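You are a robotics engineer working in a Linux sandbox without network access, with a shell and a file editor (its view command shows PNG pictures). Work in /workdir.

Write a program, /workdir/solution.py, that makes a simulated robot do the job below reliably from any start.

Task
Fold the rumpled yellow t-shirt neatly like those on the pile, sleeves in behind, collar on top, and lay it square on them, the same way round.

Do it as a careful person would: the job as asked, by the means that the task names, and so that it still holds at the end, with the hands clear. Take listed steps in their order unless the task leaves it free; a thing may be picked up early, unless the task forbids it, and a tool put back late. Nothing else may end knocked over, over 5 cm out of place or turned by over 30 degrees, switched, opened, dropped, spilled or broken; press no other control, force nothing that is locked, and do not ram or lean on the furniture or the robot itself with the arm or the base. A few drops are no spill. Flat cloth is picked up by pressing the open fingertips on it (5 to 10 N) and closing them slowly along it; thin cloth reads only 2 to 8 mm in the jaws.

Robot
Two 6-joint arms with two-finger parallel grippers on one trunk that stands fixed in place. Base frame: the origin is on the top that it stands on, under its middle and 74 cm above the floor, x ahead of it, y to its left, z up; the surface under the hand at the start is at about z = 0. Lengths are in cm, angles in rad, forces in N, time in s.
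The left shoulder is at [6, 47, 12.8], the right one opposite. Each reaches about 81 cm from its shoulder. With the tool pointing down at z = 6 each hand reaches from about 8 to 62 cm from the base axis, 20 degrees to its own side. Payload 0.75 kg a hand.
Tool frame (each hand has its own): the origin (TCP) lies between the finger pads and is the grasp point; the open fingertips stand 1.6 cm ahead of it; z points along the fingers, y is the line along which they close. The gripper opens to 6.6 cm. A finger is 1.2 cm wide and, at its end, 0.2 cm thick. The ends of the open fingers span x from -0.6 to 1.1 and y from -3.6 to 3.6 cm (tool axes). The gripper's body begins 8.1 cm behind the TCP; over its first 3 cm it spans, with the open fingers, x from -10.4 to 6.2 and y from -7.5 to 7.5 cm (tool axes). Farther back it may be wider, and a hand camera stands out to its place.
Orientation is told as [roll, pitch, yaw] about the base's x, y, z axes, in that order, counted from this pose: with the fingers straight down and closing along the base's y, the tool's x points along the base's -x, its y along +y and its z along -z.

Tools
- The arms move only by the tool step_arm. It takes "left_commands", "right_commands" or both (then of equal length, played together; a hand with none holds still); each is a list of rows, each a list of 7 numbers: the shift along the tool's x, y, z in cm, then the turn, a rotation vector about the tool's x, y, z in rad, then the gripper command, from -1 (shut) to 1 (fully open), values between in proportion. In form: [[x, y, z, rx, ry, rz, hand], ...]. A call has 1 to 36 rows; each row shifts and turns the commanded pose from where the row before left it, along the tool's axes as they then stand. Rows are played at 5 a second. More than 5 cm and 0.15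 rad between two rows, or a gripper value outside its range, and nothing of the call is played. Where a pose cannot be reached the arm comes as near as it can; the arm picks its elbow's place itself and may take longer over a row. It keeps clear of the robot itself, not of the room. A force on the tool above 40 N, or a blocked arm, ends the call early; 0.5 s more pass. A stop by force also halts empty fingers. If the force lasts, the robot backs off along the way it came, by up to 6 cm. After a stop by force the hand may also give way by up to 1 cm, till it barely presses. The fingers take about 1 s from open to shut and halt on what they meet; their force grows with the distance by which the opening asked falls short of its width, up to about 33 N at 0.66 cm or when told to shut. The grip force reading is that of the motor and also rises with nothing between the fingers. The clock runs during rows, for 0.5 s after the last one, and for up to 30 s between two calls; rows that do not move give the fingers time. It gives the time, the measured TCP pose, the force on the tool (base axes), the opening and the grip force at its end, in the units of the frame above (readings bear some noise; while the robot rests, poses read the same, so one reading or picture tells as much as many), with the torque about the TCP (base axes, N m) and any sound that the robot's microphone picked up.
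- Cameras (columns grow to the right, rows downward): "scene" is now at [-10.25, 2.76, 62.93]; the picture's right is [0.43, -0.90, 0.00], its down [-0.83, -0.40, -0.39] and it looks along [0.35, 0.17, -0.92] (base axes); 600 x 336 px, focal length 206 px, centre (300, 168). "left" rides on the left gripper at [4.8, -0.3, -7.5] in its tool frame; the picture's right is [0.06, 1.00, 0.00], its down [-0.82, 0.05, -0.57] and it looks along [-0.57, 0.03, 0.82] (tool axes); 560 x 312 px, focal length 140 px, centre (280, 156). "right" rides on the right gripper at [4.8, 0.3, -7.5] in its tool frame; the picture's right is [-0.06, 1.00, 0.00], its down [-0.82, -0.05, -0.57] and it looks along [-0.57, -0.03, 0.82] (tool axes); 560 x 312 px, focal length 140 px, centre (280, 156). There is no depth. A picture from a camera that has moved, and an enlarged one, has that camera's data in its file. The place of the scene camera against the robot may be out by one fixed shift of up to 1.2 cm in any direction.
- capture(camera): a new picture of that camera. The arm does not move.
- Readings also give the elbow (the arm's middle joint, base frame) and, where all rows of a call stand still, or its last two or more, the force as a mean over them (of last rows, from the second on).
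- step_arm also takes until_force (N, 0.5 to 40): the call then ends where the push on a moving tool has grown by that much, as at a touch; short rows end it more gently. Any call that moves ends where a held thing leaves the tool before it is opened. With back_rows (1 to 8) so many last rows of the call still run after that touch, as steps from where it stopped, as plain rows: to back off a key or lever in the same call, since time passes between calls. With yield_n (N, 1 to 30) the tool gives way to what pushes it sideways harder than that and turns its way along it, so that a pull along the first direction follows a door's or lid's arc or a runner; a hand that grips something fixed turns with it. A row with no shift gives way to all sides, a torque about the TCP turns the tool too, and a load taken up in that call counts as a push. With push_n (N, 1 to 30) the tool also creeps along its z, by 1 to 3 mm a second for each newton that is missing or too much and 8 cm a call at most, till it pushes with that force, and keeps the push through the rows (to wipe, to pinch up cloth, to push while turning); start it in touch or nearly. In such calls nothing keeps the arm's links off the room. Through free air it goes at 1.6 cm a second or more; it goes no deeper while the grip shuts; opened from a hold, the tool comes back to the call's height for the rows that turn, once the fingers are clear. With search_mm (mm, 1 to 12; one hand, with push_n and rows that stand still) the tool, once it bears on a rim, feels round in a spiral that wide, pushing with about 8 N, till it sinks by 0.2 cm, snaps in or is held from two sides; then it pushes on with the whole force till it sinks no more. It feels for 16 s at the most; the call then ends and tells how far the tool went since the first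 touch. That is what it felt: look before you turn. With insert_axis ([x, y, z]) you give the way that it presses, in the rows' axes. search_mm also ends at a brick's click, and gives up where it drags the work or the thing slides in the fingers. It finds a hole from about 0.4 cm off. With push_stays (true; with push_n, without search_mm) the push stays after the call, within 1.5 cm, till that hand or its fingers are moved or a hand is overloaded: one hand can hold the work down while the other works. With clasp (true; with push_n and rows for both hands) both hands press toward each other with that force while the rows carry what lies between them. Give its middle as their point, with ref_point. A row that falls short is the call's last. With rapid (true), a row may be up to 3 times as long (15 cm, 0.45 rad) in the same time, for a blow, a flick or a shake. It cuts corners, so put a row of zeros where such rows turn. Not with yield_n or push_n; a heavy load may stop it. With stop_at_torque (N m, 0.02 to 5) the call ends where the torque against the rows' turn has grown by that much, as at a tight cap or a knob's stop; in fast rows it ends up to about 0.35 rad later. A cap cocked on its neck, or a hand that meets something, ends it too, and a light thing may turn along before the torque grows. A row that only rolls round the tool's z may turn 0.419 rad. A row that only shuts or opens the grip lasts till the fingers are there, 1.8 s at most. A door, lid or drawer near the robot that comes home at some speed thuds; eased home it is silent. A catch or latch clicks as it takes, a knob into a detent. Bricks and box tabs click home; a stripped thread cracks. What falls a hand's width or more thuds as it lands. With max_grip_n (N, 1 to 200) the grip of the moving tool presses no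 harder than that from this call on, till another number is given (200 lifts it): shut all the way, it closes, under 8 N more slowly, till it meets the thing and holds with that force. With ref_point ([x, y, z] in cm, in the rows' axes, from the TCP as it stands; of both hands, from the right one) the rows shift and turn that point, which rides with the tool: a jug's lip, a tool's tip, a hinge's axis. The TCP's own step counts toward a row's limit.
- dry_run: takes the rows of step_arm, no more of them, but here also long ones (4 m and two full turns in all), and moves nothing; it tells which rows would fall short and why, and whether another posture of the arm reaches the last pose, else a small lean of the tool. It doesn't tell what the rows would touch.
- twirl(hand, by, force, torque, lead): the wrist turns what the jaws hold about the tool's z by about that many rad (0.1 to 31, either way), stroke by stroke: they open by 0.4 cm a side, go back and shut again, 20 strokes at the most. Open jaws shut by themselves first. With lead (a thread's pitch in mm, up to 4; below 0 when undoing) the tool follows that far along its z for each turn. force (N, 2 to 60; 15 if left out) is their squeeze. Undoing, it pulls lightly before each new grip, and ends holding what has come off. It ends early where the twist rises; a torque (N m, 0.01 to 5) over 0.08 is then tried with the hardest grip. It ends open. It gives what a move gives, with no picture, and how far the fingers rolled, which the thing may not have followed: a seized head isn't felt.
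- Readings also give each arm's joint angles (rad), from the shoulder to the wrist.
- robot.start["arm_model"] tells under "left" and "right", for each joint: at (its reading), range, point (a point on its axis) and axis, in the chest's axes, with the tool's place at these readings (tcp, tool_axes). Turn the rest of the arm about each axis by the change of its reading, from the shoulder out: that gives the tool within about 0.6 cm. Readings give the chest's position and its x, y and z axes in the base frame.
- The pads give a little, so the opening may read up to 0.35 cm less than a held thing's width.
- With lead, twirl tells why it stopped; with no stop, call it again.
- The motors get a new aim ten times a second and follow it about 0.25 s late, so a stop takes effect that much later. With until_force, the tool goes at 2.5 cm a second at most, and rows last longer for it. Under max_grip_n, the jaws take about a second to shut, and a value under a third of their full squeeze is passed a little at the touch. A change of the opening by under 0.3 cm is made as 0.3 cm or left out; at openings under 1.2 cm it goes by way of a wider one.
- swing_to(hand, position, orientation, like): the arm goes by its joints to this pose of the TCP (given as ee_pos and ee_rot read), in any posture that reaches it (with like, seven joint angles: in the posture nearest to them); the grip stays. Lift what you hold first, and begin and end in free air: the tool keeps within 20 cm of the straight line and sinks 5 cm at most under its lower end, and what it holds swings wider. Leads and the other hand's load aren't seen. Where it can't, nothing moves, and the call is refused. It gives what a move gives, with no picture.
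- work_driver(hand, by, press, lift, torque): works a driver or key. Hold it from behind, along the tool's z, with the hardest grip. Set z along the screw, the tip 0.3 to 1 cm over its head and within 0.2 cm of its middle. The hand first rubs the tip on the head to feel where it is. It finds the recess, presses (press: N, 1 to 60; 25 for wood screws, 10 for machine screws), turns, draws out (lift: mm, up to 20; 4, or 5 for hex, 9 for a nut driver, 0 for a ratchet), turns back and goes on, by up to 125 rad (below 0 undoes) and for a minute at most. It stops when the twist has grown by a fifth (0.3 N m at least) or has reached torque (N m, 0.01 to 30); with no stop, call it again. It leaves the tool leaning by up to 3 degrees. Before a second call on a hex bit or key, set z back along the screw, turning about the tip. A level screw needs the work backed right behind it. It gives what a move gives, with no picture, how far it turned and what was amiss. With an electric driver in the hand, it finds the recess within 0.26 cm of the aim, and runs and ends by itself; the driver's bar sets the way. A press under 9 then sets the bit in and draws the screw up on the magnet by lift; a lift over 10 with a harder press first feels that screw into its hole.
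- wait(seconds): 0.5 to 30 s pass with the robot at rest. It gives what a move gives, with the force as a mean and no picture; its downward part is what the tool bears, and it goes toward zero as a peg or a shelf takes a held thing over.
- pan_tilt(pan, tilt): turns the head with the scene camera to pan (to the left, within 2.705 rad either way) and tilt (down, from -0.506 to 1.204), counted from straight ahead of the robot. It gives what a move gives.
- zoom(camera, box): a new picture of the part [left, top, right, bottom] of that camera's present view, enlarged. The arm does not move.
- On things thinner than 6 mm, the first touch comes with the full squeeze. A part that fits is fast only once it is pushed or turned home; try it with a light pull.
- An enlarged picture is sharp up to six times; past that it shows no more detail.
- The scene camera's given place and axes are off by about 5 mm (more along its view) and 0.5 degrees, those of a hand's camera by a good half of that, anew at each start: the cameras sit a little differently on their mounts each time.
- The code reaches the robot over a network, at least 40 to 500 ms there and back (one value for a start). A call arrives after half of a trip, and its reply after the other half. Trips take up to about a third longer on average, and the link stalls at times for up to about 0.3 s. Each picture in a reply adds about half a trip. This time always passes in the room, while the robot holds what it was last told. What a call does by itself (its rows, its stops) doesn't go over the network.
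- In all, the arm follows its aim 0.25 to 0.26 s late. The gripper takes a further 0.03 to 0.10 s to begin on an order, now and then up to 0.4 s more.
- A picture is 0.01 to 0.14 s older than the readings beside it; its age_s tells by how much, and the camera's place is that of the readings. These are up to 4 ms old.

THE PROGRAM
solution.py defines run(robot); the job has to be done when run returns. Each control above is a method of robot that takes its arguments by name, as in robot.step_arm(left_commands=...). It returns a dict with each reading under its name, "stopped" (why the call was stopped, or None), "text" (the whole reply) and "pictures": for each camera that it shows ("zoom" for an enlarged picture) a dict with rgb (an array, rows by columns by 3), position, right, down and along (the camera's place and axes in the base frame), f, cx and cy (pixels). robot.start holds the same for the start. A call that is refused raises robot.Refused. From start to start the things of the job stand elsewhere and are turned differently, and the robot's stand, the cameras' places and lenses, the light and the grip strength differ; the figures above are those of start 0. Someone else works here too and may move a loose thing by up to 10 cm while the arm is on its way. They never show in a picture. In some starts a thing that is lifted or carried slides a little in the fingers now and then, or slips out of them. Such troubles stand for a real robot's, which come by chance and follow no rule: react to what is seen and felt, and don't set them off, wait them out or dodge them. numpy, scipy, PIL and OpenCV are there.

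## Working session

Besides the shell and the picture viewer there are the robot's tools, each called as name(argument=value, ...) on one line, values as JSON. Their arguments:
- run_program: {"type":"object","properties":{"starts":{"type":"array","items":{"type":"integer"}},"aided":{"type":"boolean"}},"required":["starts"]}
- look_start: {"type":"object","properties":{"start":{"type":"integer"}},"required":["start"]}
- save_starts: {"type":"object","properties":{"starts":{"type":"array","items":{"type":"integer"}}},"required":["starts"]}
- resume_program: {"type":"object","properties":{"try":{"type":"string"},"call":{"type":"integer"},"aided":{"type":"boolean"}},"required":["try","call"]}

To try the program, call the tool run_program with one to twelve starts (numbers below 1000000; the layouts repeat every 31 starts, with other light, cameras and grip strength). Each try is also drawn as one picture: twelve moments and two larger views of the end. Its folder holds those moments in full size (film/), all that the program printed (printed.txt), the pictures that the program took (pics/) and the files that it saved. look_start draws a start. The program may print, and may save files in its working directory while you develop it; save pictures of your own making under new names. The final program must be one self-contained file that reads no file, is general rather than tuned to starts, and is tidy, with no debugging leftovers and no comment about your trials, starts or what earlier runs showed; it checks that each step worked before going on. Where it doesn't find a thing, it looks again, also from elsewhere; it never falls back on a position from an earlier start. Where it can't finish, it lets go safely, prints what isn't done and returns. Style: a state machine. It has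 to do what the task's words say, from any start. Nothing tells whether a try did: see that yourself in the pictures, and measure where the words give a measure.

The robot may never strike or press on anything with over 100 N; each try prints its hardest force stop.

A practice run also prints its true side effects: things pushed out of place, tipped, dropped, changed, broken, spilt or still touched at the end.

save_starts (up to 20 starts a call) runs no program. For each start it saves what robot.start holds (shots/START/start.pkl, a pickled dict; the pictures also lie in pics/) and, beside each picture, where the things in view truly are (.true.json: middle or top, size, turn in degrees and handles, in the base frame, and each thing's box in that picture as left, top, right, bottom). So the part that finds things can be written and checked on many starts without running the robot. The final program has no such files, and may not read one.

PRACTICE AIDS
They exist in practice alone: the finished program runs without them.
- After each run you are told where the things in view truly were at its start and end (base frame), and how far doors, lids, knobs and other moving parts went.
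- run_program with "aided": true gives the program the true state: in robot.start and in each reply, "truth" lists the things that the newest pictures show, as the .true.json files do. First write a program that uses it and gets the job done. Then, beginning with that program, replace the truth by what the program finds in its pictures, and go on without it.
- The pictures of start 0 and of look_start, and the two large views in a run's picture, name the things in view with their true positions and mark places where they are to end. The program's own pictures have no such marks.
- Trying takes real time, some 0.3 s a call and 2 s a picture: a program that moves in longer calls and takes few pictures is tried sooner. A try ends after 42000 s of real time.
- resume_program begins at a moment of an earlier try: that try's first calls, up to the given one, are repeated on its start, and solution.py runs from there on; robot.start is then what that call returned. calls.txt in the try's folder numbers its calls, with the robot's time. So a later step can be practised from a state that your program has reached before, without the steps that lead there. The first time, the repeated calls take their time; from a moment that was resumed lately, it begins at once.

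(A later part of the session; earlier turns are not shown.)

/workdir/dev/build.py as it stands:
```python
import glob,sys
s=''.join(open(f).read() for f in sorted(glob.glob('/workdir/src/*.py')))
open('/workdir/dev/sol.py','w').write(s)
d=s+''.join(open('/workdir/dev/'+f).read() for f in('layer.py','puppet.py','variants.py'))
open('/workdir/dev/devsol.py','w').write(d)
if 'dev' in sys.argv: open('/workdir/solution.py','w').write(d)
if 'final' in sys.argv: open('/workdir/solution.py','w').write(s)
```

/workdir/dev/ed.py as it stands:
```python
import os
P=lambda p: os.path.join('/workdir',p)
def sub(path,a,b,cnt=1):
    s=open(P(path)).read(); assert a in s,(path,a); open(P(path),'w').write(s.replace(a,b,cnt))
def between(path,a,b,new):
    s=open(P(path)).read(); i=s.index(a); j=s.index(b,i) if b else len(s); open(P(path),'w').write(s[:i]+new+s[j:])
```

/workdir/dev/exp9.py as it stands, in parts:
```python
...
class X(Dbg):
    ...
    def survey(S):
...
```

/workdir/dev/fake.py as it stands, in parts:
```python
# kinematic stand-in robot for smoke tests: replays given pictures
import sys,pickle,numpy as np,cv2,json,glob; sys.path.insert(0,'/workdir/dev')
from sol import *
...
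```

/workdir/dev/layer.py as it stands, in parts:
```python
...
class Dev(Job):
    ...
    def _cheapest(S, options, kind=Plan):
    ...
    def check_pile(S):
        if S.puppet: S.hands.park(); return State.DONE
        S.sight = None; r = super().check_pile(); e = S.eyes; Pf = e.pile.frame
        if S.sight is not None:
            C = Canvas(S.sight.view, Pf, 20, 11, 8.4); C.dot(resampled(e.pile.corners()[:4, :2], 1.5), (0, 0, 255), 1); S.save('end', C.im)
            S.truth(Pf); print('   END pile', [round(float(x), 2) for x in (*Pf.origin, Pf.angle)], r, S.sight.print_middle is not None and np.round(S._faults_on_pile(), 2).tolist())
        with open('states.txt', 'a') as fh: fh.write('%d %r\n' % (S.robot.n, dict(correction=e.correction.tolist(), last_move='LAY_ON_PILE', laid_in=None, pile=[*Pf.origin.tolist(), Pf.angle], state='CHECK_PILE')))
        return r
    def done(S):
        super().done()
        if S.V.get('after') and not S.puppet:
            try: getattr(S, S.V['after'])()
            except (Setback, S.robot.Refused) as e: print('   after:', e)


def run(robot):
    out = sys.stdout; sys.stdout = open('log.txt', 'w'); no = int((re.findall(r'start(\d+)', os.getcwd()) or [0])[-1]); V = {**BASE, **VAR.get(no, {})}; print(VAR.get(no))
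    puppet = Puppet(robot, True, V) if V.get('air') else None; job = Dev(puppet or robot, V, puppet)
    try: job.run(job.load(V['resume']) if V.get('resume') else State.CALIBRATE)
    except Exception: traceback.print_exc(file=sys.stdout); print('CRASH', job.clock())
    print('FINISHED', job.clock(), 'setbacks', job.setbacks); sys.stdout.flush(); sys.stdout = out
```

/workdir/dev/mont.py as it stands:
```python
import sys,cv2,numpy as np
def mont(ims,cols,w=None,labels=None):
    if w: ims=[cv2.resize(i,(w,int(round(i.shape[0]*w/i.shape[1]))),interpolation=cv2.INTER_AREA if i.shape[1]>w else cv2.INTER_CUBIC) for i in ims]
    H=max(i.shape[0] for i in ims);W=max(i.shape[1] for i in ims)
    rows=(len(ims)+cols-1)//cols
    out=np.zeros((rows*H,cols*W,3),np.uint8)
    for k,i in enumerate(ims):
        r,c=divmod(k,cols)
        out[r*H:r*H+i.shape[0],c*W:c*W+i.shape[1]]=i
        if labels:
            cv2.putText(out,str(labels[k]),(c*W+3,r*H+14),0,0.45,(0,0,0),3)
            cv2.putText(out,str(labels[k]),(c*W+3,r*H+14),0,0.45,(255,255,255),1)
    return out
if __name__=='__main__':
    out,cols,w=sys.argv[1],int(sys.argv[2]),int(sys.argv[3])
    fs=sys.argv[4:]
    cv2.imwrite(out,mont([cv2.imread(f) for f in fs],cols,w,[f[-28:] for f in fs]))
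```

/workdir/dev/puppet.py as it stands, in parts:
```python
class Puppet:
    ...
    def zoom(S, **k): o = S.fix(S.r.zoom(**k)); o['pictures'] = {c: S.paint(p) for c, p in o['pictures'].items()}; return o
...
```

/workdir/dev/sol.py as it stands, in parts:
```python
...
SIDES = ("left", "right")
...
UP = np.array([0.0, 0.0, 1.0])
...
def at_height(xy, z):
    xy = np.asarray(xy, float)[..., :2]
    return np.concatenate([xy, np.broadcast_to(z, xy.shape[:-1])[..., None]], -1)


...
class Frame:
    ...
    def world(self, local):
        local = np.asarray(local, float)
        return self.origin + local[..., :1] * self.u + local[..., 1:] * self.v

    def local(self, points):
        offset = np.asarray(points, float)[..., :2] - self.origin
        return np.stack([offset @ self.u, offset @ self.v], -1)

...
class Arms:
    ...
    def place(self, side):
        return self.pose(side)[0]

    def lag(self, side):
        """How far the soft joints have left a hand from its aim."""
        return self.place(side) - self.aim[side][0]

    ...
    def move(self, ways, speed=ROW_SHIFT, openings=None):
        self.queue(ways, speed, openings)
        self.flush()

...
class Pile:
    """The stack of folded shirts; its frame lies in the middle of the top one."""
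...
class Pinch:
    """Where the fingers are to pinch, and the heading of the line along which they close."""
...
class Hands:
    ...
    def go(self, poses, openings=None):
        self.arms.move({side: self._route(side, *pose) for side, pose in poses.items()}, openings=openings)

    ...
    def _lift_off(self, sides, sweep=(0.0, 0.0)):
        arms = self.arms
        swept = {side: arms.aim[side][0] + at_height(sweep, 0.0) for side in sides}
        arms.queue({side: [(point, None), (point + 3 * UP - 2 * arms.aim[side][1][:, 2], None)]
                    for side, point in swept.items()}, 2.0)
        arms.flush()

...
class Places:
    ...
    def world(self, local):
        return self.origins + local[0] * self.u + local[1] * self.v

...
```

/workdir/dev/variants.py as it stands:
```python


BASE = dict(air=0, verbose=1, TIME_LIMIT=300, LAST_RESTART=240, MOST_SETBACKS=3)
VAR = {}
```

```bash
cd /workdir; for s in 36 45 60 55; do echo == $s; grep -A1 "look area" runs/030_start$s/log.txt | grep truth | sed 's/own.*top/top/' | cut -c1-150 | tail -4; done; sed -n '/LAY_ON_PILE/,$p' runs/030_start45/log.txt | cut -c1-260 | tail -24
```

```text
== 36
       truth  neck (-0.2 -0.7 0.2) top 3.6 open 0.88 corners (-15.2 -5.8 1.5) (-14.9 -41.8 0.8) (16.0 -42.8 0.2) (22.2 -12.0 0.5)
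       truth  neck (-0.5 -0.4 0.2) top 3.4 open 0.41 corners (7.8 -1.5 0.8) (-7.9 -1.0 1.2) (-5.4 -42.2 1.4) (4.9 -42.0 0.6)
       truth  neck (-1.1 0.3 0.2) top 4.8 open 0.25 corners (7.1 -1.3 0.8) (-9.7 -0.6 0.9) (-9.0 -20.7 0.7) (5.7 -20.4 1.6)
== 45
       truth  neck (-0.5 -0.8 0.2) top 3.1 open 0.86 corners (15.0 -5.4 0.7) (-13.1 -4.3 1.0) (-15.0 -41.2 0.7) (15.9 -41.7 1.2)
       truth  neck (-1.0 -0.2 0.2) top 2.9 open 0.43 corners (7.9 -0.3 0.7) (-9.3 -1.0 1.8) (-6.9 -41.7 0.7) (4.2 -42.3 1.3)
       truth  neck (0.2 -0.0 0.2) top 4.3 open 0.25 corners (8.9 -0.8 1.1) (-8.2 0.4 1.9) (-7.8 -20.4 1.2) (6.6 -21.2 1.7)
       truth  neck (0.0 -0.1 0.2) top 4.3 open 0.25 corners (8.9 -1.0 1.0) (-8.3 0.6 1.8) (-8.6 -19.5 1.8) (6.0 -21.3 2.1)
== 60
       truth  neck (-0.2 -1.0 0.2) top 3.1 open 0.86 corners (-15.8 -5.2 0.9) (-14.1 -42.5 1.0) (15.9 -41.1 1.0) (18.8 -8.7 1.1)
       truth  neck (-0.5 -0.4 0.2) top 3.3 open 0.41 corners (-3.8 2.1 1.0) (-4.4 -41.0 1.2) (7.1 -41.4 1.2) (9.0 -1.4 0.3)
       truth  neck (-1.3 -0.5 0.2) top 4.7 open 0.25 corners (-4.9 1.7 1.1) (-6.5 -21.3 2.1) (8.0 -22.6 1.9) (8.9 -1.4 0.9)
== 55
       truth  neck (0.0 -0.7 0.2) top 3.2 open 0.89 corners (-12.9 -4.2 1.8) (-15.2 -41.5 0.2) (15.8 -41.9 0.7) (19.0 -7.2 0.7)
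       truth  neck (0.3 -0.4 0.2) top 2.7 open 0.42 corners (8.1 -0.2 0.8) (-8.6 -1.3 0.9) (-6.4 -41.9 1.3) (5.3 -42.1 0.6)
       truth  neck (0.0 0.0 0.2) top 4.1 open 0.24 corners (7.6 -0.0 1.6) (-8.9 -0.3 0.8) (-8.5 -20.7 1.5) (5.1 -20.9 2.1)
       truth  neck (0.2 -0.1 0.2) top 4.2 open 0.24 corners (7.7 -0.2 1.7) (-8.7 -0.2 0.9) (-8.3 -20.2 2.4) (5.6 -20.6 1.0)
[98] 179s/3429 look area 354 print 68 | folded (-1, 1) len 21.5 top 1.6 hem(r 0.15 s -0.02) side-1(9.5..4.5 r 0.29 b 1.1) side1(8.5..3.5 r 0.06 b 0.1) print [ -0.4 -12.8] wr 0
       truth  neck (0.0 -0.1 0.2) own (1.9 -11.3 0.5) (-4.5 -7.4 0.1) (-6.3 -5.0 0.1) (2.7 -4.7 1.2) top 4.3 open 0.25 corners (8.9 -1.0 1.0) (-8.3 0.6 1.8) (-8.6 -19.5 1.8) (6.0 -21.3 2.1)
[98] 179s/3429 LAY_ON_PILE
   plan [0.0, 4.0, 10.0, 20.0] 13.8 droop 0.65 [] {'l': ['sw0', '46/-30/-6', '74/-30/0', '46/0/-6'], 'r': ['sw0', '46/-30/-0', '46/-30/-6', '32/0/-6']} 0.9s
     press l r=41 tilt=32 z5.1 F3>z3.6 F3>z1.3 F4>z0.8 F4>z0.9 F20>z0.8 F14>z0.5 F4>z0.3 F5 e[-0.6  0.3] W0.81 18s
     press r r=49 tilt=32 z5.5 F4>z4.0 F4>z0.9 F6>z0.9 F16>z0.9 F9>z0.6 F6>z0.4 F4 e[-0.  -0.3] W0.74 15s
     carry [119] 216s/4753 l [18.2 10.6 23.3] lag[-0.1 -0.  -0.9] w0.63 q[ 0.9 -0.4  2.2  0.9  0.7  1. ] | r [21.6  3.2 24.2] lag[-0.4 -0.2  0. ] w0.67 q[0.9 0.5 1.  0.9 1.6 0.7]
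       truth hands(0.0 0.0 23.7) neck (2.7 5.1 9.5) own (4.9 0.8 12.3) (1.2 2.0 10.2) (-3.5 2.9 11.7) (4.8 4.1 13.9) top 28.0 open 0.12 
   find_pile err 0.27 shift 0.0
     carry [123] 221s/4961 l [ 37.4 -19.4  25.6] lag[ 0.1 -0.1 -0.6] w0.63 q[1.  0.8 0.7 1.1 0.7 1. ] | r [ 38.1 -27.4  26.2] lag[-0.4 -0.  -0. ] w0.67 q[0.1 0.3 1.4 0.9 2.  0.3]
       truth hands(0.0 0.0 25.9) neck (2.0 4.4 11.1) own (4.1 0.4 14.0) (0.6 1.5 12.1) (-4.1 2.2 13.8) (4.4 3.7 15.5) top 29.9 open 0.11 
     carry [125] 223s/5071 l [ 34.9 -19.6  18.3] lag[ 0.5 -0.1 -0.7] w0.63 q[1.  0.9 0.7 0.9 0.8 1.1] | r [ 36.2 -27.6  18.2] lag[ 0.   0.  -0.2] w0.67 q[0.1 0.3 1.7 0.8 1.8 0. ]
       truth hands(0.0 0.0 18.3) neck (1.2 6.0 3.9) own (3.2 1.2 6.8) (0.4 3.3 6.3) (-4.6 3.3 7.0) (3.8 5.1 8.0) top 21.9 open 0.13 
     carry [127] 225s/5210 l [ 28.4 -20.7  10.6] lag[ 0.5 -0.2 -2.1] w0.63 q[1.1 0.8 1.  1.1 0.6 0.8] | r [ 29.8 -28.4  12.2] lag[0.3 0.2 0. ] w0.67 q[ 0.1  0.2  2.   0.8  1.6 -0.2]
       truth hands(0.0 0.0 11.4) neck (2.0 12.8 3.7) own (3.6 7.1 6.4) (0.7 9.7 6.4) (-4.3 9.8 6.4) (4.2 11.1 7.3) top 15.5 open 0.19 
     carry [129] 227s/5368 l [ 22.5 -21.3   8. ] lag[ 0.6 -0.  -1.7] w0.59 q[1.3 0.8 0.9 0.3 0.7 1.2] | r [ 23.7 -29.5   7.8] lag[0.5 0.2 0.1] w0.67 q[ 0.3 -0.3  2.5  0.7  1.  -0.3]
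       truth hands(0.0 0.0 7.9) neck (1.6 16.1 6.5) own (3.7 12.5 6.8) (0.7 14.2 6.8) (-4.8 12.9 7.3) (3.8 12.7 8.7) top 10.7 open 0.24 
     laid [130] 227s/5383 l err[0.1 0.1 0.3] w0.59 | r err[ 0.2 -0.   0.1] w0.67
[132] 231s/5514 CHECK_PILE
       truth  neck (1.4 10.1 6.4) own (3.6 6.4 6.8) (0.6 8.3 6.7) (-4.9 7.0 7.3) (3.8 6.8 8.7) top 10.0 open 0.25 corners (10.9 8.3 6.8) (-7.1 11.4 7.9) (-8.4 -8.9 8.6) (6.4 -10.9 8.4)
   END pile [29.1, -24.58, 0.15] State.DONE [0.34, 0.02, 0.08, 0.48, 0.24]
[135] 235s/5527 DONE
The shirt lies folded on the pile.
FINISHED [138] 241s/5542 setbacks 0
```

```bash
cd /workdir; python - <<'E'
import cv2,glob,sys
sys.path.insert(0,'dev')
from mont import mont
ims=[];lab=[]
for s in (36,45,60,55):
    f=sorted(glob.glob(f'runs/030_start{s}/pics/*zoom.png'))[-1]; im=cv2.imread(f)[:,132:468]; ims.append(cv2.resize(im,(500,500),interpolation=cv2.INTER_CUBIC)); lab.append(str(s))
cv2.imwrite('view/a.png',mont(ims,4,None,lab))
E
```

```text
(no output)
```

View /workdir/view/a.png

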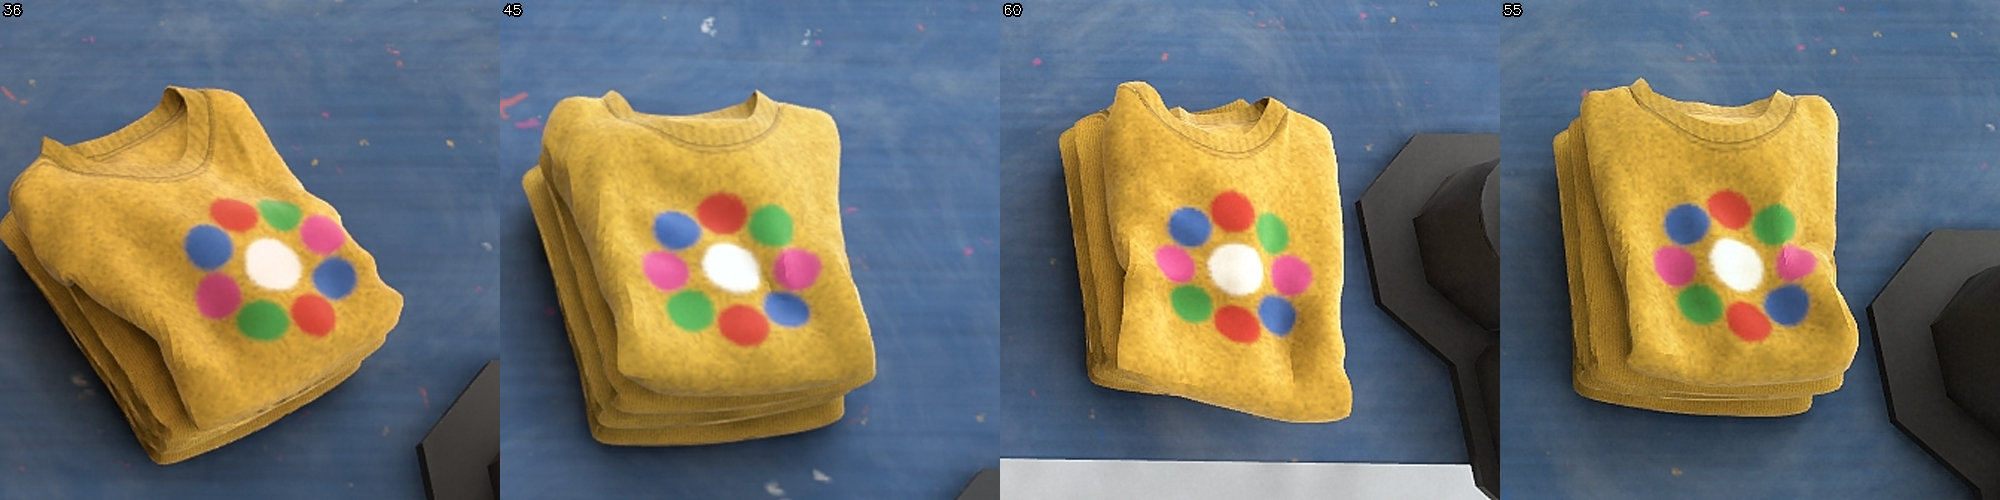

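```bash
cd /workdir; cat > /tmp/e6.py <<'E'
import sys; sys.path.insert(0,'/workdir/dev')
from ed import *
f='dev/layer.py'
sub(f,"        if S.V.get('after') and not S.puppet:","        if S.V.get('after') and S.robot.t < 330:")
sub(f,"\n\ndef run(robot)",'''    def tidy(S):
        P = S.eyes.pile.frame; a = S.arms; h = S.hands; E = S.survey.edge_of; S.WORST_PLAN = 200
        for tag, v, z, u0, u1 in S.V['strokes']:
            starts = {s: Pinch(P.world((w * u0, v)), P.angle, Pile.HEIGHT + z, 4) for s, w in E.items()}
            plan, = S._cheapest([(0, (starts, [{s: at_height(P.world([(w * u1, v)]), Pile.HEIGHT + z) for s, w in E.items()}], 4.0))])
            h.go({s: (p + 6 * UP, A) for s, (p, A) in plan.starts.items()}, dict.fromkeys(SIDES, 4.5))
            a.move({s: [(p + 3 * UP, A)] for s, (p, A) in plan.starts.items()}); lag = {s: a.lag(s) for s in SIDES}
            tell = lambda: print('     ', tag, ' | '.join('%s %s z%.1f F%.0f' % (s[0], P.local(a.place(s)), a.place(s)[2] - Pile.HEIGHT, a.reading[s + '_ft_force'][2]) for s in SIDES))
            a.move({s: [(p - lag[s], A)] for s, (p, A) in plan.starts.items()}, 1.5); tell()
            a.move({s: [(plan.legs[0][s][0][0] - lag[s], plan.legs[0][s][0][1])] for s in SIDES}, 1.5); tell()
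            h._lift_off(SIDES); Dev.check_pile(S)


def run(robot)''')
open(P('dev/variants.py'),'w').write('''

PAT, STROKE = ('pat', -7.5, 0.6, 5.5, 5.6), ('stroke', -4.5, 1.6, 5, 11.5)
BASE = dict(air=0, verbose=1, TIME_LIMIT=300, LAST_RESTART=240, MOST_SETBACKS=3, after='tidy', strokes=(STROKE, PAT))
VAR = {k: dict(strokes=(PAT, STROKE)) for k in (95, 100, 112, 123)}
''')
E
python /tmp/e6.py && python dev/build.py dev && python dev/fake.py 13 "dict(TIME_LIMIT=400,verbose=0)" | tail -22 | cut -c1-250;  python dev/fake.py 3 "dict(TIME_LIMIT=400,verbose=0)" | head -24 | cut -c1-250; mkdir -p old/src031 && cp src/* old/src031/
```

```text
     press r r=57 tilt=25 z2.9 F-1>z-0.4 F-1>z-1.4 F-1>z-2.4 F-1>z-3.4 F-1>z-4.4 F-1 e[-0.1 -0.4] W1.20>z-1.6 F-1 e[-0.1 -0.4] W1.20 11s
     laid [67] 106s/4 l err[ 0.  0. -0.] w1.20 | r err[-0.  0.  0.] w1.20
     laid [70] 111s/4 l err[0. 0. 0.] w1.20 | r err[ 0. -0. -0.] w1.20
[75] 118s/5 look area 719 print 63 | len 43.3 top 0.7 hem(r 0.04 s 0.00) side-1(9.1..7.3 r 0.04 b 0.1) side1(9.1..7.4 r 0.04 b 0.0) print [  0.  -14.7] wr 0
[75] 118s/5 FOLD_IN_HALF
   plan [0.0] 2.3 [] {'l': [(-68, 30), (-68, 36), (-68, 36)], 'r': [(112, 35), (112, 48), (112, 36)]} 0.2s
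     press l r=38 tilt=30 z3.1 F-0>z0.1 F-0>z-0.6 F-0>z-1.3 F-0>z-2.0 F-0>z-2.8 F-0 e[-0.2  0.3] W1.20>z0.0 F-0 e[-0.2  0.3] W1.20 14s
     press r r=59 tilt=35 z3.1 F-1>z-0.3 F-1>z-1.3 F-1>z-2.3 F-1>z-3.3 F-1>z-4.3 F-1 e[-0.2 -0.4] W1.20>z-1.5 F-1 e[-0.2 -0.4] W1.20 14s
     laid [87] 139s/5 l err[-0.  0.  0.] w1.20 | r err[0. 0. 0.] w1.20
   packet State.LAY_ON_PILE stay 0.0 {'left': (1.8, array([-3.,  0.])), 'right': (1.8, array([3., 0.]))}
[92] 146s/5 look area 392 print 60 | len 21.4 top 0.8 hem(r 0.03 s -0.00) side-1(9.1..9.1 r 0.03 b 0.0) side1(9.1..9.1 r 0.03 b 0.1) print [ -0.  -14.5] wr 0
[92] 146s/5 LAY_ON_PILE
   plan [0.0, 4.0, 10.0, 20.0] 17.9 droop 0.65 [] {'l': ['sw-12', '46/-30/-6', '60/-30/-6', '60/-15/-12'], 'r': ['sw-12', '46/-30/-6', '60/-30/6', '32/-0/-6']} 1.8s
     press l r=38 tilt=32 z4.9 F-0>z3.4 F-0>z1.2 F-0>z0.5 F-0>z-0.1 F-0>z-0.8 F-0>z-1.4 F-0>z-2.1 F-0>z-2.7 F-0>z-3.4 F-0>z-4.0 F-0>z-2.4 F-0 e[-0.1  0.7] W1.20 18s
     press r r=49 tilt=32 z4.9 F-1>z3.4 F-1>z1.0 F-1>z-0.0 F-1>z-1.0 F-1>z-2.0 F-1>z-3.0 F-1>z-4.0 F-1>z-5.0 F-1>z-6.0 F-1>z-7.0 F-1>z-3.9 F-1 e[-0.1 -0.7] W1.20 19s
   find_pile err 0.26 shift 0.0
     laid [128] 196s/6 l err[-0.2  0.9  0.1] w1.20 | r err[0. 0. 0.] w1.20
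[130] 200s/6 CHECK_PILE
[132] 205s/6 DONE
The shirt lies folded on the pile.
   no plan [(0.0, 201.9)]
   after: the hands cannot work there
===== 3
[0] 0s/0 CALIBRATE
   pile [13.7 23.3] -180 strips {'1l': (107.3, [19.0, -7.0], 90), '1r': (4.0, [18.0, -15.0], -120), '-1l': (100.4, [15.0, -17.0], 172), '-1r': (7.8, [19.0, -15.0], -105)}
[4] 2s/0 look area 349 print 0 collar 0.30 none hems [41.7]
[4] 2s/1 SHAKE_OUT
   plan [46.3, 30.9] 0.6 ['right', ([27.0, -27.0], -60)] {'r': [(143, 10), (103, 72), (43, 12)]} 0.1s
     press r r=36 tilt=10 z3.0 F-0>z0.0 F-0>z-0.7 F-0>z-1.3 F-0>z-2.0 F-0>z-2.7 F-0 e[-0.1 -0.4] W1.20>z0.1 F-0 e[-0.1 -0.4] W1.20 14s
   far end [73.0, 37.5] [20] 26s/1
   plan [36.2, 28.2] 0.4 ['right', ([27.0, -27.0], -60)] {'r': [(95, 20), (85, 72), (45, 12)]} 0.1s
     press r r=34 tilt=20 z2.9 F-0>z-0.0 F-0>z-0.6 F-0>z-1.2 F-0>z-1.8 F-0>z-2.4 F-0 e[-0.2 -0.4] W1.20>z0.4 F-0 e[-0.2 -0.4] W1.20 11s
   far end [66.4, 47.4] [37] 51s/2
   plan [78.8, 27.6] 1.4 [([31.0, -9.0], 135)] {'r': [(45, 12), (10, 12), (40, 24)], 'l': [(-75, 5), (-81, 72), (-71, 12)]} 0.2s
     press l r=56 tilt=5 z2.9 F0>z-0.4 F0>z-1.4 F0>z-2.4 F0>z-3.4 F0>z-4.4 F0 e[-0.1  0.4] W1.20>z-1.6 F0 e[-0.1  0.4] W1.20 12s
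     side 1: no len 35.1 side(r 0.06 s 0.45) hem(r 6.33 s -1.61) print 5.5 wr 0 shoulder -7.0
     side -1: no len 31.2 side(r 0.03 s 0.01) hem(r 0.04 s 0.81) print 0.0 wr 0 shoulder -1.9
[54] 79s/3 look area 1014 print 62 collar 0.13 up hems [19.2, 28.7]
[54] 79s/3 LAY_BY_SHOULDERS
   plan [22.8, 64.8] 3.1 [([30.0, -15.0], -128)] {'l': [(-58, 30), (-102, 48), (-102, 36)], 'r': [(40, 5), (-3, 84), (-3, 12)]} 0.2s
     press l r=65 tilt=30 z2.9 F0>z-0.6 F0>z-1.6 F0>z-2.6 F0>z-3.6 F0>z-4.6 F0 e[-0.   0.4] W1.20>z-1.8 F0 e[-0.   0.4] W1.20 12s
     press r r=43 tilt=5 z2.9 F-0>z-0.2 F-0>z-1.1 F-0>z-2.0 F-0>z-3.0 F-0>z-3.9 F-0 e[-0.3 -0.3] W1.20>z-1.1 F-0 e[-0.3 -0.3] W1.20 12s
     side 1: 0.26 len 43.4 side(r 0.03 s -0.00) hem(r 0.04 s -0.01) print -0.0 wr 0 shoulder -2.0
     side -1: no len 43.2 side(r 0.00 s 0.00 unseen) hem(r 0.00 s 0.00 unseen) print 0.1 wr 0 shoulder -1.9
[74] 113s/3 look area 1219 print 62 collar 0.15 up hems [17.4, 18.6]
[74] 113s/3 FOLD_SIDES
Traceback (most recent call last):
  File "/workdir/dev/fake.py", line 37, in <module>
    V={**D.BASE,'verbose':0,**eval(sys.argv[2] if len(sys.argv)>2 else '{}')}; p=D.Puppet(Fake(int(s)),False,V); j=D.Dev(p,V,p); print('=====',s); j.run()
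                                                                                                                                                   ~~~~~^^
  File "/workdir/dev/devsol.py", line 1608, in run
    state = getattr(self, state.value)()
  File "/workdir/dev/devsol.py", line 2182, in g
    try: r = f()
             ~^^
  File "/workdir/dev/devsol.py", line 1925, in fold_sides
    plan, way, frame, hem_hand = self._cheapest(options)
                                 ~~~~~~~~~~~~~~^^^^^^^^^
  File "/workdir/dev/devsol.py", line 2210, in _cheapest
    print('   plan', [round(float(o[0]), 1) for o in options], round(p.cost, 1), *(['droop %.2f' % p.droop] if kind is EdgePlan else []), [(x.world((0, -21)).round().tolist(), round(math.degrees(x.angle))) if isinstance(x, Frame) else x for x in best[1:]],
    ~~~~~^^^^^^^^^^^^^^^^^^^^^^^^^^^^^^^^^^^^^^^^^^^^^^^^^^^^^^^^^^^^^^^^^^^^^^^^^^^^^^^^^^^^^^^^^^^^^^^^^^^^^^^^^^^^^^^^^^^^^^^^^^^^^^^^^^^^^^^^^^^^^^^^^^^^^^^^^^^^^^^^^^^^^^^^^^^^^^^^^^^^^^^^^^^^^^^^^^^^^^^^^^^^^^^^^^^^^^^^^^^^^^^^^^^^^^^^^^^^^^^^^^^^^^^
          {s[0]: [tell(s, k) for k in range(len(p.legs) + 1)] for s in p.starts}, '%.1fs' % (time.process_time() - t), flush=True)
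          ^^^^^^^^^^^^^^^^^^^^^^^^^^^^^^^^^^^^^^^^^^^^^^^^^^^^^^^^^^^^^^^^^^^^^^^^^^^^^^^^^^^^^^^^^^^^^^^^^^^^^^^^^^^^^^^^^^^^^^^^
BrokenPipeError: [Errno 32] Broken pipe
Exception ignored on flushing sys.stdout:
BrokenPipeError: [Errno 32] Broken pipe
```

```bash
cd /workdir; for s in 2 7 0 19 28 4; do python dev/fake.py $s "dict(TIME_LIMIT=400,verbose=0)" > /tmp/f.txt; sed -n '/DONE/,$p' /tmp/f.txt | grep -E "plan|after|Error" | cut -c1-200; done
```

```text
   plan [0.0] 0.6 [] {'l': [(-86, 40), (-86, 36)], 'r': [(94, 35), (94, 24)]} 0.0s
   plan [0.0] 0.6 [] {'l': [(-86, 35), (-86, 36)], 'r': [(94, 35), (94, 36)]} 0.0s
   plan [0.0] 0.8 [] {'l': [(-121, 40), (-121, 36)], 'r': [(49, 40), (49, 36)]} 0.0s
   plan [0.0] 0.6 [] {'l': [(-121, 35), (-121, 36)], 'r': [(59, 35), (59, 36)]} 0.0s
   plan [0.0] 0.6 [] {'l': [(-90, 40), (-90, 36)], 'r': [(90, 40), (90, 36)]} 0.0s
   plan [0.0] 0.5 [] {'l': [(-90, 35), (-90, 36)], 'r': [(90, 35), (90, 36)]} 0.0s
   plan [0.0] 2.3 [] {'l': [(-97, 35), (-97, 36)], 'r': [(53, 40), (53, 48)]} 0.0s
   plan [0.0] 2.4 [] {'l': [(-107, 35), (-107, 36)], 'r': [(73, 35), (73, 36)]} 0.0s
   plan [0.0] 0.7 [] {'l': [(-64, 40), (-64, 36)], 'r': [(116, 40), (116, 36)]} 0.0s
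   plan [0.0] 0.6 [] {'l': [(-64, 35), (-64, 36)], 'r': [(116, 35), (116, 36)]} 0.0s
   plan [0.0] 0.7 [] {'l': [(-111, 40), (-111, 36)], 'r': [(69, 35), (69, 24)]} 0.0s
   plan [0.0] 0.6 [] {'l': [(-111, 35), (-111, 36)], 'r': [(69, 35), (69, 36)]} 0.0s
```

run_program(starts=[93,95,96,97,100,103,106,109,111,112,121,123], aided=true)

```text
start 93: the program ran to its end; ended at 316 s after 195 calls; force stops 0; side effects: none; picture: runs/031_start93/film.png
truly, at the start (base frame, cm): yellow t-shirt middle [21.8, 18.7, 2.6], its own corners (two of the hem, then the upper outer ends) [[23.5, 18.0, 0.1], [20.5, 23.9, 0.1], [18.6, 27.7, 0.5], [27.9, 11.0, 0.1]], the middle of its top edge [22.5, 30.2, 0.1], 24% lying open; lid middle [53.0, -75.0, 21.0], turned -78.0 degrees; water bottle middle [53.0, -75.0, 10.7], turned -78.0 degrees; lunch box lid middle [52.7, 66.9, 6.7], turned to -0.0 degrees (shut 0.0, open 105.0); lunch box middle [53.0, 67.0, 2.2], turned -78.0 degrees; folded yellow t-shirt middle [23.4, -9.1, 5.2], turned -91.0 degrees; folded yellow t-shirt middle [24.1, -8.6, 3.1], turned -89.0 degrees
truly, at the end (base frame, cm): yellow t-shirt middle [22.9, -9.1, 7.5], its own corners (two of the hem, then the upper outer ends) [[30.9, -6.6, 7.2], [30.9, -13.0, 6.7], [29.8, -4.3, 7.8], [28.9, -14.2, 8.8]], the middle of its top edge [33.3, -8.8, 6.4], 27% lying open; lunch box lid middle [52.7, 66.9, 6.7], turned to -0.0 degrees (shut 0.0, open 105.0); lid middle [53.0, -75.0, 21.0], turned -78.0 degrees; lunch box middle [53.0, 67.0, 2.2], turned -78.0 degrees; water bottle middle [53.0, -75.0, 10.7], turned -78.0 degrees; folded yellow t-shirt middle [23.4, -9.1, 5.2], turned -90.0 degrees
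truly, parts that move: lunch box lid turns from 0 (shut) to 105 (open) degrees: -0 at the start, -0 to -0 on the way, -0 at the end

start 95: the program ran to its end; ended at 252 s after 145 calls; force stops 2, the hardest at 47 N; side effects: shirt is still touched; picture: runs/031_start95/film.png
truly, at the start (base frame, cm): yellow t-shirt middle [17.7, 20.9, 2.6], its own corners (two of the hem, then the upper outer ends) [[19.3, 19.9, 0.1], [17.1, 26.2, 0.1], [15.6, 30.1, 0.5], [22.8, 12.4, 0.1]], the middle of its top edge [19.8, 32.2, 0.1], 24% lying open; lunch box lid middle [52.7, 61.9, 6.7], turned to -0.0 degrees (shut 0.0, open 105.0); lid middle [53.0, -80.0, 21.0], turned -78.0 degrees; water bottle middle [53.0, -80.0, 10.7], turned -78.0 degrees; folded yellow t-shirt middle [22.8, -16.9, 5.2], turned -86.0 degrees; lunch box middle [53.0, 62.0, 2.2], turned -78.0 degrees; folded yellow t-shirt middle [23.6, -16.0, 3.1], turned -85.0 degrees; folded yellow t-shirt middle [23.1, -16.8, 1.0], turned -88.0 degrees
truly, at the end (base frame, cm): yellow t-shirt middle [20.5, -18.1, 7.4], its own corners (two of the hem, then the upper outer ends) [[27.4, -12.6, 7.2], [27.9, -24.0, 7.4], [26.5, -13.6, 8.4], [25.4, -22.5, 8.2]], the middle of its top edge [31.7, -17.7, 6.4], 28% lying open; folded yellow t-shirt middle [23.1, -16.6, 5.2], turned -86.0 degrees; folded yellow t-shirt middle [23.8, -15.8, 3.1], turned -85.0 degrees; folded yellow t-shirt middle [23.3, -16.6, 1.0], turned -88.0 degrees
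truly, parts that move: lunch box lid turns from 0 (shut) to 105 (open) degrees: -0 at the start, -0 to -0 on the way, -0 at the end

start 96: the program ran to its end; ended at 310 s after 170 calls; force stops 0; side effects: none; picture: runs/031_start96/film.png
truly, at the start (base frame, cm): yellow t-shirt middle [20.1, -18.6, 2.6], its own corners (two of the hem, then the upper outer ends) [[18.2, -18.2, 0.1], [22.4, -23.4, 0.1], [25.1, -26.7, 0.5], [12.5, -12.3, 0.1]], the middle of its top edge [21.7, -30.0, 0.1], 24% lying open; folded yellow t-shirt middle [13.4, 23.1, 5.2], turned 90.0 degrees; folded yellow t-shirt middle [12.6, 22.6, 3.1], turned 91.0 degrees
truly, at the end (base frame, cm): yellow t-shirt middle [23.2, -0.7, 1.3], its own corners (two of the hem, then the upper outer ends) [[24.8, -3.5, 0.2], [22.1, -6.9, 0.1], [24.6, -6.1, 1.2], [16.9, -4.3, 2.7]], the middle of its top edge [22.8, -12.2, 0.2], 29% lying open; folded yellow t-shirt middle [13.3, 24.0, 5.2], turned 90.0 degrees; folded yellow t-shirt middle [12.5, 23.3, 3.1], turned 92.0 degrees; folded yellow t-shirt middle [13.4, 23.5, 1.0], turned 88.0 degrees; blue paint bottle middle [32.0, 83.5, 2.4], turned 30.0 degrees; green paint bottle middle [23.5, 83.5, 2.4], turned 110.0 degrees
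truly, parts that move: lunch box lid turns from 0 (shut) to 105 (open) degrees: -0 at the start, -0 to -0 on the way, -0 at the end

start 97: the program ran to its end; ended at 281 s after 151 calls; force stops 0; side effects: none; picture: runs/031_start97/film.png
truly, at the start (base frame, cm): yellow t-shirt middle [19.5, 13.5, 2.6], its own corners (two of the hem, then the upper outer ends) [[21.3, 12.9, 0.1], [17.7, 18.5, 0.1], [15.3, 22.1, 0.5], [26.4, 6.4, 0.1]], the middle of its top edge [19.0, 25.0, 0.1], 24% lying open; lunch box lid middle [52.7, 56.9, 6.7], turned to -0.0 degrees (shut 0.0, open 105.0); folded yellow t-shirt middle [23.5, -18.7, 5.2], turned -112.0 degrees; folded yellow t-shirt middle [24.0, -18.4, 3.1], turned -111.0 degrees; lunch box middle [53.0, 57.0, 2.2], turned -78.0 degrees; folded yellow t-shirt middle [23.3, -18.6, 1.0], turned -113.0 degrees; water bottle middle [53.0, -85.0, 10.7], turned -78.0 degrees
truly, at the end (base frame, cm): yellow t-shirt middle [23.2, -16.9, 7.4], its own corners (two of the hem, then the upper outer ends) [[30.4, -14.9, 7.2], [28.8, -26.1, 6.8], [32.2, -17.0, 6.6], [27.5, -23.6, 8.1]], the middle of its top edge [34.7, -16.9, 6.4], 28% lying open; lunch box lid middle [52.7, 56.9, 6.7], turned to -0.0 degrees (shut 0.0, open 105.0); lunch box middle [53.0, 57.0, 2.2], turned -78.0 degrees; folded yellow t-shirt middle [23.5, -18.7, 5.2], turned -111.0 degrees; folded yellow t-shirt middle [24.0, -18.4, 3.1], turned -110.0 degrees; folded yellow t-shirt middle [23.3, -18.6, 1.0], turned -113.0 degrees
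truly, parts that move: lunch box lid turns from 0 (shut) to 105 (open) degrees: -0 at the start, -0 to -0 on the way, -0 at the end

start 100: the program ran to its end; ended at 344 s after 181 calls; force stops 0; side effects: none; picture: runs/031_start100/film.png
truly, at the start (base frame, cm): yellow t-shirt middle [12.4, 14.7, 2.6], its own corners (two of the hem, then the upper outer ends) [[14.2, 14.4, 0.1], [9.9, 19.5, 0.1], [7.2, 22.7, 0.5], [20.1, 8.6, 0.1]], the middle of its top edge [10.4, 26.1, 0.1], 24% lying open; water bottle middle [48.0, -75.0, 10.7], turned -78.0 degrees; folded yellow t-shirt middle [10.9, -20.9, 5.2], turned -122.0 degrees; folded yellow t-shirt middle [11.4, -20.3, 3.1], turned -121.0 degrees; lunch box lid middle [47.7, 66.9, 6.7], turned to -0.0 degrees (shut 0.0, open 105.0); folded yellow t-shirt middle [10.6, -20.6, 1.0], turned -124.0 degrees
truly, at the end (base frame, cm): yellow t-shirt middle [30.3, -8.6, 0.7], its own corners (two of the hem, then the upper outer ends) [[33.2, 10.8, 0.1], [7.3, 8.1, 0.8], [35.4, -1.9, 0.1], [50.6, -17.0, 1.2]], the middle of its top edge [37.6, -25.9, 0.2], 61% lying open; lunch box lid middle [47.7, 66.9, 6.7], turned to -0.0 degrees (shut 0.0, open 105.0); lid middle [48.0, -75.0, 21.0], turned -78.0 degrees; lunch box middle [48.0, 67.0, 2.2], turned -78.0 degrees; water bottle middle [48.0, -75.0, 10.7], turned -78.0 degrees; folded yellow t-shirt middle [10.9, -20.9, 5.2], turned -122.0 degrees; folded yellow t-shirt middle [11.4, -20.3, 3.1], turned -121.0 degrees; folded yellow t-shirt middle [10.6, -20.6, 1.0], turned -124.0 degrees
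truly, parts that move: lunch box lid turns from 0 (shut) to 105 (open) degrees: -0 at the start, -0 to -0 on the way, -0 at the end

start 103: the program ran to its end; ended at 341 s after 197 calls; force stops 0; side effects: none; picture: runs/031_start103/film.png
truly, at the start (base frame, cm): yellow t-shirt middle [17.9, -22.4, 2.6], its own corners (two of the hem, then the upper outer ends) [[16.0, -22.4, 0.1], [21.1, -26.7, 0.1], [24.3, -29.4, 0.5], [9.3, -17.6, 0.1]], the middle of its top edge [21.7, -33.3, 0.1], 24% lying open; folded yellow t-shirt middle [20.1, 16.7, 5.2], turned 116.0 degrees; folded yellow t-shirt middle [19.9, 16.5, 3.1], turned 117.0 degrees; folded yellow t-shirt middle [20.1, 17.3, 1.0], turned 114.0 degrees; blue paint bottle middle [32.0, 83.5, 2.4], turned 30.0 degrees
truly, at the end (base frame, cm): yellow t-shirt middle [32.6, -18.1, 1.3], its own corners (two of the hem, then the upper outer ends) [[17.9, -5.9, 0.2], [43.2, 4.3, -1.0], [33.8, -8.7, 0.7], [34.8, -25.0, 4.3]], the middle of its top edge [32.8, -29.5, 0.2], 44% lying open; folded yellow t-shirt middle [20.1, 16.7, 5.2], turned 116.0 degrees; folded yellow t-shirt middle [19.9, 16.5, 3.1], turned 117.0 degrees; folded yellow t-shirt middle [20.1, 17.3, 1.0], turned 114.0 degrees; blue paint bottle middle [32.0, 83.5, 2.4], turned 30.0 degrees; green paint bottle middle [23.5, 83.5, 2.4], turned 110.0 degrees

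start 106: the program ran to its end; ended at 314 s after 203 calls; force stops 0; side effects: none; picture: runs/031_start106/film.png
truly, at the start (base frame, cm): yellow t-shirt middle [24.5, 3.7, 2.6], its own corners (two of the hem, then the upper outer ends) [[25.9, 2.4, 0.1], [25.1, 9.0, 0.1], [24.5, 13.2, 0.5], [27.6, -5.6, 0.1]], the middle of its top edge [29.1, 14.3, 0.1], 24% lying open; folded yellow t-shirt middle [28.6, -32.8, 5.2], turned -57.0 degrees; folded yellow t-shirt middle [28.7, -32.5, 3.1], turned -56.0 degrees; folded yellow t-shirt middle [28.6, -33.4, 1.0], turned -59.0 degrees; lunch box lid middle [52.7, 51.9, 6.7], turned to -0.0 degrees (shut 0.0, open 105.0)
truly, at the end (base frame, cm): yellow t-shirt middle [19.5, -0.1, 0.8], its own corners (two of the hem, then the upper outer ends) [[20.4, -1.6, 0.1], [18.5, -24.5, 0.2], [38.2, -9.9, 0.1], [4.2, 22.9, 1.0]], the middle of its top edge [28.3, 13.3, 0.2], 64% lying open; folded yellow t-shirt middle [28.6, -32.8, 5.2], turned -58.0 degrees; folded yellow t-shirt middle [28.7, -32.5, 3.1], turned -56.0 degrees; folded yellow t-shirt middle [28.6, -33.4, 1.0], turned -59.0 degrees; lunch box lid middle [52.7, 51.9, 6.7], turned to -0.0 degrees (shut 0.0, open 105.0); lunch box middle [53.0, 52.0, 2.2], turned -78.0 degrees
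truly, parts that move: lunch box lid turns from 0 (shut) to 105 (open) degrees: -0 at the start, -0 to -0 on the way, -0 at the end

start 109: the program ran to its end; ended at 248 s after 148 calls; force stops 0; side effects: none; picture: runs/031_start109/film.png
truly, at the start (base frame, cm): yellow t-shirt middle [16.3, 6.2, 2.6], its own corners (two of the hem, then the upper outer ends) [[17.9, 5.2, 0.1], [15.6, 11.5, 0.1], [14.1, 15.4, 0.5], [21.5, -2.2, 0.1]], the middle of its top edge [18.3, 17.5, 0.1], 24% lying open; folded yellow t-shirt middle [29.3, -32.1, 5.2], turned -109.0 degrees; folded yellow t-shirt middle [29.8, -32.0, 3.1], turned -108.0 degrees; folded yellow t-shirt middle [29.1, -32.2, 1.0], turned -111.0 degrees; lunch box lid middle [52.7, 56.9, 6.7], turned to -0.0 degrees (shut 0.0, open 105.0); lid middle [53.0, -85.0, 21.0], turned -78.0 degrees; lunch box middle [53.0, 57.0, 2.2], turned -78.0 degrees; water bottle middle [53.0, -85.0, 10.7], turned -78.0 degrees
truly, at the end (base frame, cm): yellow t-shirt middle [26.2, -27.8, 8.2], its own corners (two of the hem, then the upper outer ends) [[30.9, -22.9, 6.5], [28.4, -26.8, 6.4], [31.6, -31.2, 6.3], [30.9, -30.1, 7.2]], the middle of its top edge [32.2, -30.3, 6.4], 23% lying open; folded yellow t-shirt middle [27.5, -28.9, 5.2], turned -107.0 degrees; lunch box lid middle [52.7, 56.9, 6.7], turned to -0.0 degrees (shut 0.0, open 105.0); folded yellow t-shirt middle [28.1, -28.9, 3.1], turned -106.0 degrees; folded yellow t-shirt middle [27.3, -29.2, 1.0], turned -109.0 degrees; lunch box middle [53.0, 57.0, 2.2], turned -78.0 degrees; lid middle [53.0, -85.0, 21.0], turned -78.0 degrees
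truly, parts that move: lunch box lid turns from 0 (shut) to 105 (open) degrees: -0 at the start, -0 to -0 on the way, -0 at the end

start 111: the program ran to its end; ended at 456 s after 289 calls; force stops 0; side effects: none; picture: runs/031_start111/film.png
truly, at the start (base frame, cm): yellow t-shirt middle [13.4, -14.2, 2.6], its own corners (two of the hem, then the upper outer ends) [[11.5, -14.2, 0.1], [16.8, -18.3, 0.1], [20.2, -20.8, 0.5], [4.5, -9.9, 0.1]], the middle of its top edge [17.8, -24.8, 0.1], 24% lying open
truly, at the end (base frame, cm): yellow t-shirt middle [18.1, -3.6, 3.2], its own corners (two of the hem, then the upper outer ends) [[13.8, -8.2, 0.2], [15.9, -6.3, 2.8], [19.1, -8.4, 3.9], [23.0, -5.0, 0.1]], the middle of its top edge [16.7, -8.0, 1.9], 20% lying open; folded yellow t-shirt middle [3.2, 23.2, 5.2], turned 71.0 degrees; folded yellow t-shirt middle [2.7, 23.1, 3.1], turned 72.0 degrees; folded yellow t-shirt middle [3.5, 23.3, 1.0], turned 70.0 degrees
truly, parts that move: lunch box lid turns from 0 (shut) to 105 (open) degrees: -0 at the start, -0 to -0 on the way, -0 at the end

start 112: the program ran to its end; ended at 255 s after 155 calls; force stops 0; side effects: none; picture: runs/031_start112/film.png
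truly, at the start (base frame, cm): yellow t-shirt middle [3.5, 21.2, 2.6], its own corners (two of the hem, then the upper outer ends) [[5.1, 20.1, 0.1], [3.2, 26.5, 0.1], [1.9, 30.5, 0.5], [8.1, 12.4, 0.1]], the middle of its top edge [6.3, 32.3, 0.1], 24% lying open; lunch box lid middle [42.7, 61.9, 6.7], turned to -0.0 degrees (shut 0.0, open 105.0); lunch box middle [43.0, 62.0, 2.2], turned -78.0 degrees; water bottle middle [43.0, -80.0, 10.7], turned -78.0 degrees; folded yellow t-shirt middle [5.6, -21.7, 5.2], turned -96.0 degrees
truly, at the end (base frame, cm): yellow t-shirt middle [4.4, -21.4, 7.6], its own corners (two of the hem, then the upper outer ends) [[12.1, -21.6, 7.1], [11.0, -25.2, 6.8], [11.0, -18.2, 8.3], [11.1, -26.2, 8.2]], the middle of its top edge [15.5, -23.0, 6.4], 29% lying open; folded yellow t-shirt middle [5.6, -21.7, 5.2], turned -96.0 degrees; folded yellow t-shirt middle [6.2, -21.7, 3.1], turned -95.0 degrees; folded yellow t-shirt middle [5.5, -22.5, 1.0], turned -97.0 degrees
truly, parts that move: lunch box lid turns from 0 (shut) to 105 (open) degrees: -0 at the start, -0 to -0 on the way, -0 at the end

start 121: the program ran to its end; ended at 349 s after 226 calls; force stops 4, the hardest at 63 N; side effects: shirt is still touched; picture: runs/031_start121/film.png
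truly, at the start (base frame, cm): yellow t-shirt middle [12.3, 13.6, 2.6], its own corners (two of the hem, then the upper outer ends) [[13.9, 12.4, 0.1], [12.2, 18.9, 0.1], [11.1, 23.0, 0.5], [16.6, 4.6, 0.1]], the middle of its top edge [15.5, 24.6, 0.1], 24% lying open; lunch box lid middle [47.7, 61.9, 6.7], turned to -0.0 degrees (shut 0.0, open 105.0); water bottle middle [48.0, -80.0, 10.7], turned -78.0 degrees; lunch box middle [48.0, 62.0, 2.2], turned -78.0 degrees; folded yellow t-shirt middle [21.9, -14.8, 5.2], turned -65.0 degrees; folded yellow t-shirt middle [22.1, -14.6, 3.1], turned -63.0 degrees; folded yellow t-shirt middle [21.9, -15.3, 1.0], turned -66.0 degrees
truly, at the end (base frame, cm): yellow t-shirt middle [15.4, 13.4, 2.0], its own corners (two of the hem, then the upper outer ends) [[14.7, 16.5, 0.1], [17.6, 21.5, 1.3], [14.8, 16.5, 2.4], [22.6, 10.1, 0.7]], the middle of its top edge [26.6, 17.3, 0.2], 27% lying open; lid middle [48.0, -80.0, 21.0], turned -78.0 degrees; folded yellow t-shirt middle [22.1, -14.6, 3.1], turned -63.0 degrees; folded yellow t-shirt middle [21.9, -15.3, 1.0], turned -66.0 degrees; folded yellow t-shirt middle [21.9, -14.8, 5.2], turned -65.0 degrees; water bottle middle [48.0, -80.0, 10.7], turned -78.0 degrees
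truly, parts that move: lunch box lid turns from 0 (shut) to 105 (open) degrees: -0 at the start, -0 to -0 on the way, -0 at the end

start 123: the program ran to its end; ended at 318 s after 168 calls; force stops 0; side effects: none; picture: runs/031_start123/film.png
truly, at the start (base frame, cm): yellow t-shirt middle [12.1, 11.6, 2.6], its own corners (two of the hem, then the upper outer ends) [[13.5, 10.4, 0.1], [12.4, 17.0, 0.1], [11.7, 21.1, 0.5], [15.5, 2.4, 0.1]], the middle of its top edge [16.3, 22.4, 0.1], 24% lying open; lunch box lid middle [47.7, 61.9, 6.7], turned to -0.0 degrees (shut 0.0, open 105.0); lunch box middle [48.0, 62.0, 2.2], turned -78.0 degrees; lid middle [48.0, -80.0, 21.0], turned -78.0 degrees; water bottle middle [48.0, -80.0, 10.7], turned -78.0 degrees; folded yellow t-shirt middle [20.6, -18.9, 5.2], turned -120.0 degrees; folded yellow t-shirt middle [21.1, -18.3, 3.1], turned -119.0 degrees; folded yellow t-shirt middle [20.3, -18.6, 1.0], turned -122.0 degrees
truly, at the end (base frame, cm): yellow t-shirt middle [36.3, 14.6, 0.7], its own corners (two of the hem, then the upper outer ends) [[14.4, 26.4, 0.5], [15.9, 2.0, 0.2], [41.2, -3.7, 0.1], [45.7, 33.5, 1.1]], the middle of its top edge [54.1, 13.3, 0.2], 81% lying open; lunch box lid middle [47.7, 61.9, 6.7], turned to -0.0 degrees (shut 0.0, open 105.0); lunch box middle [48.0, 62.0, 2.2], turned -78.0 degrees; lid middle [48.0, -80.0, 21.0], turned -78.0 degrees; folded yellow t-shirt middle [20.6, -18.9, 5.2], turned -120.0 degrees; folded yellow t-shirt middle [21.1, -18.3, 3.1], turned -119.0 degrees; folded yellow t-shirt middle [20.3, -18.6, 1.0], turned -122.0 degrees; water bottle middle [48.0, -80.0, 10.7], turned -78.0 degrees
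truly, parts that move: lunch box lid turns from 0 (shut) to 105 (open) degrees: -0 at the start, -0 to -0 on the way, -0 at the end
```

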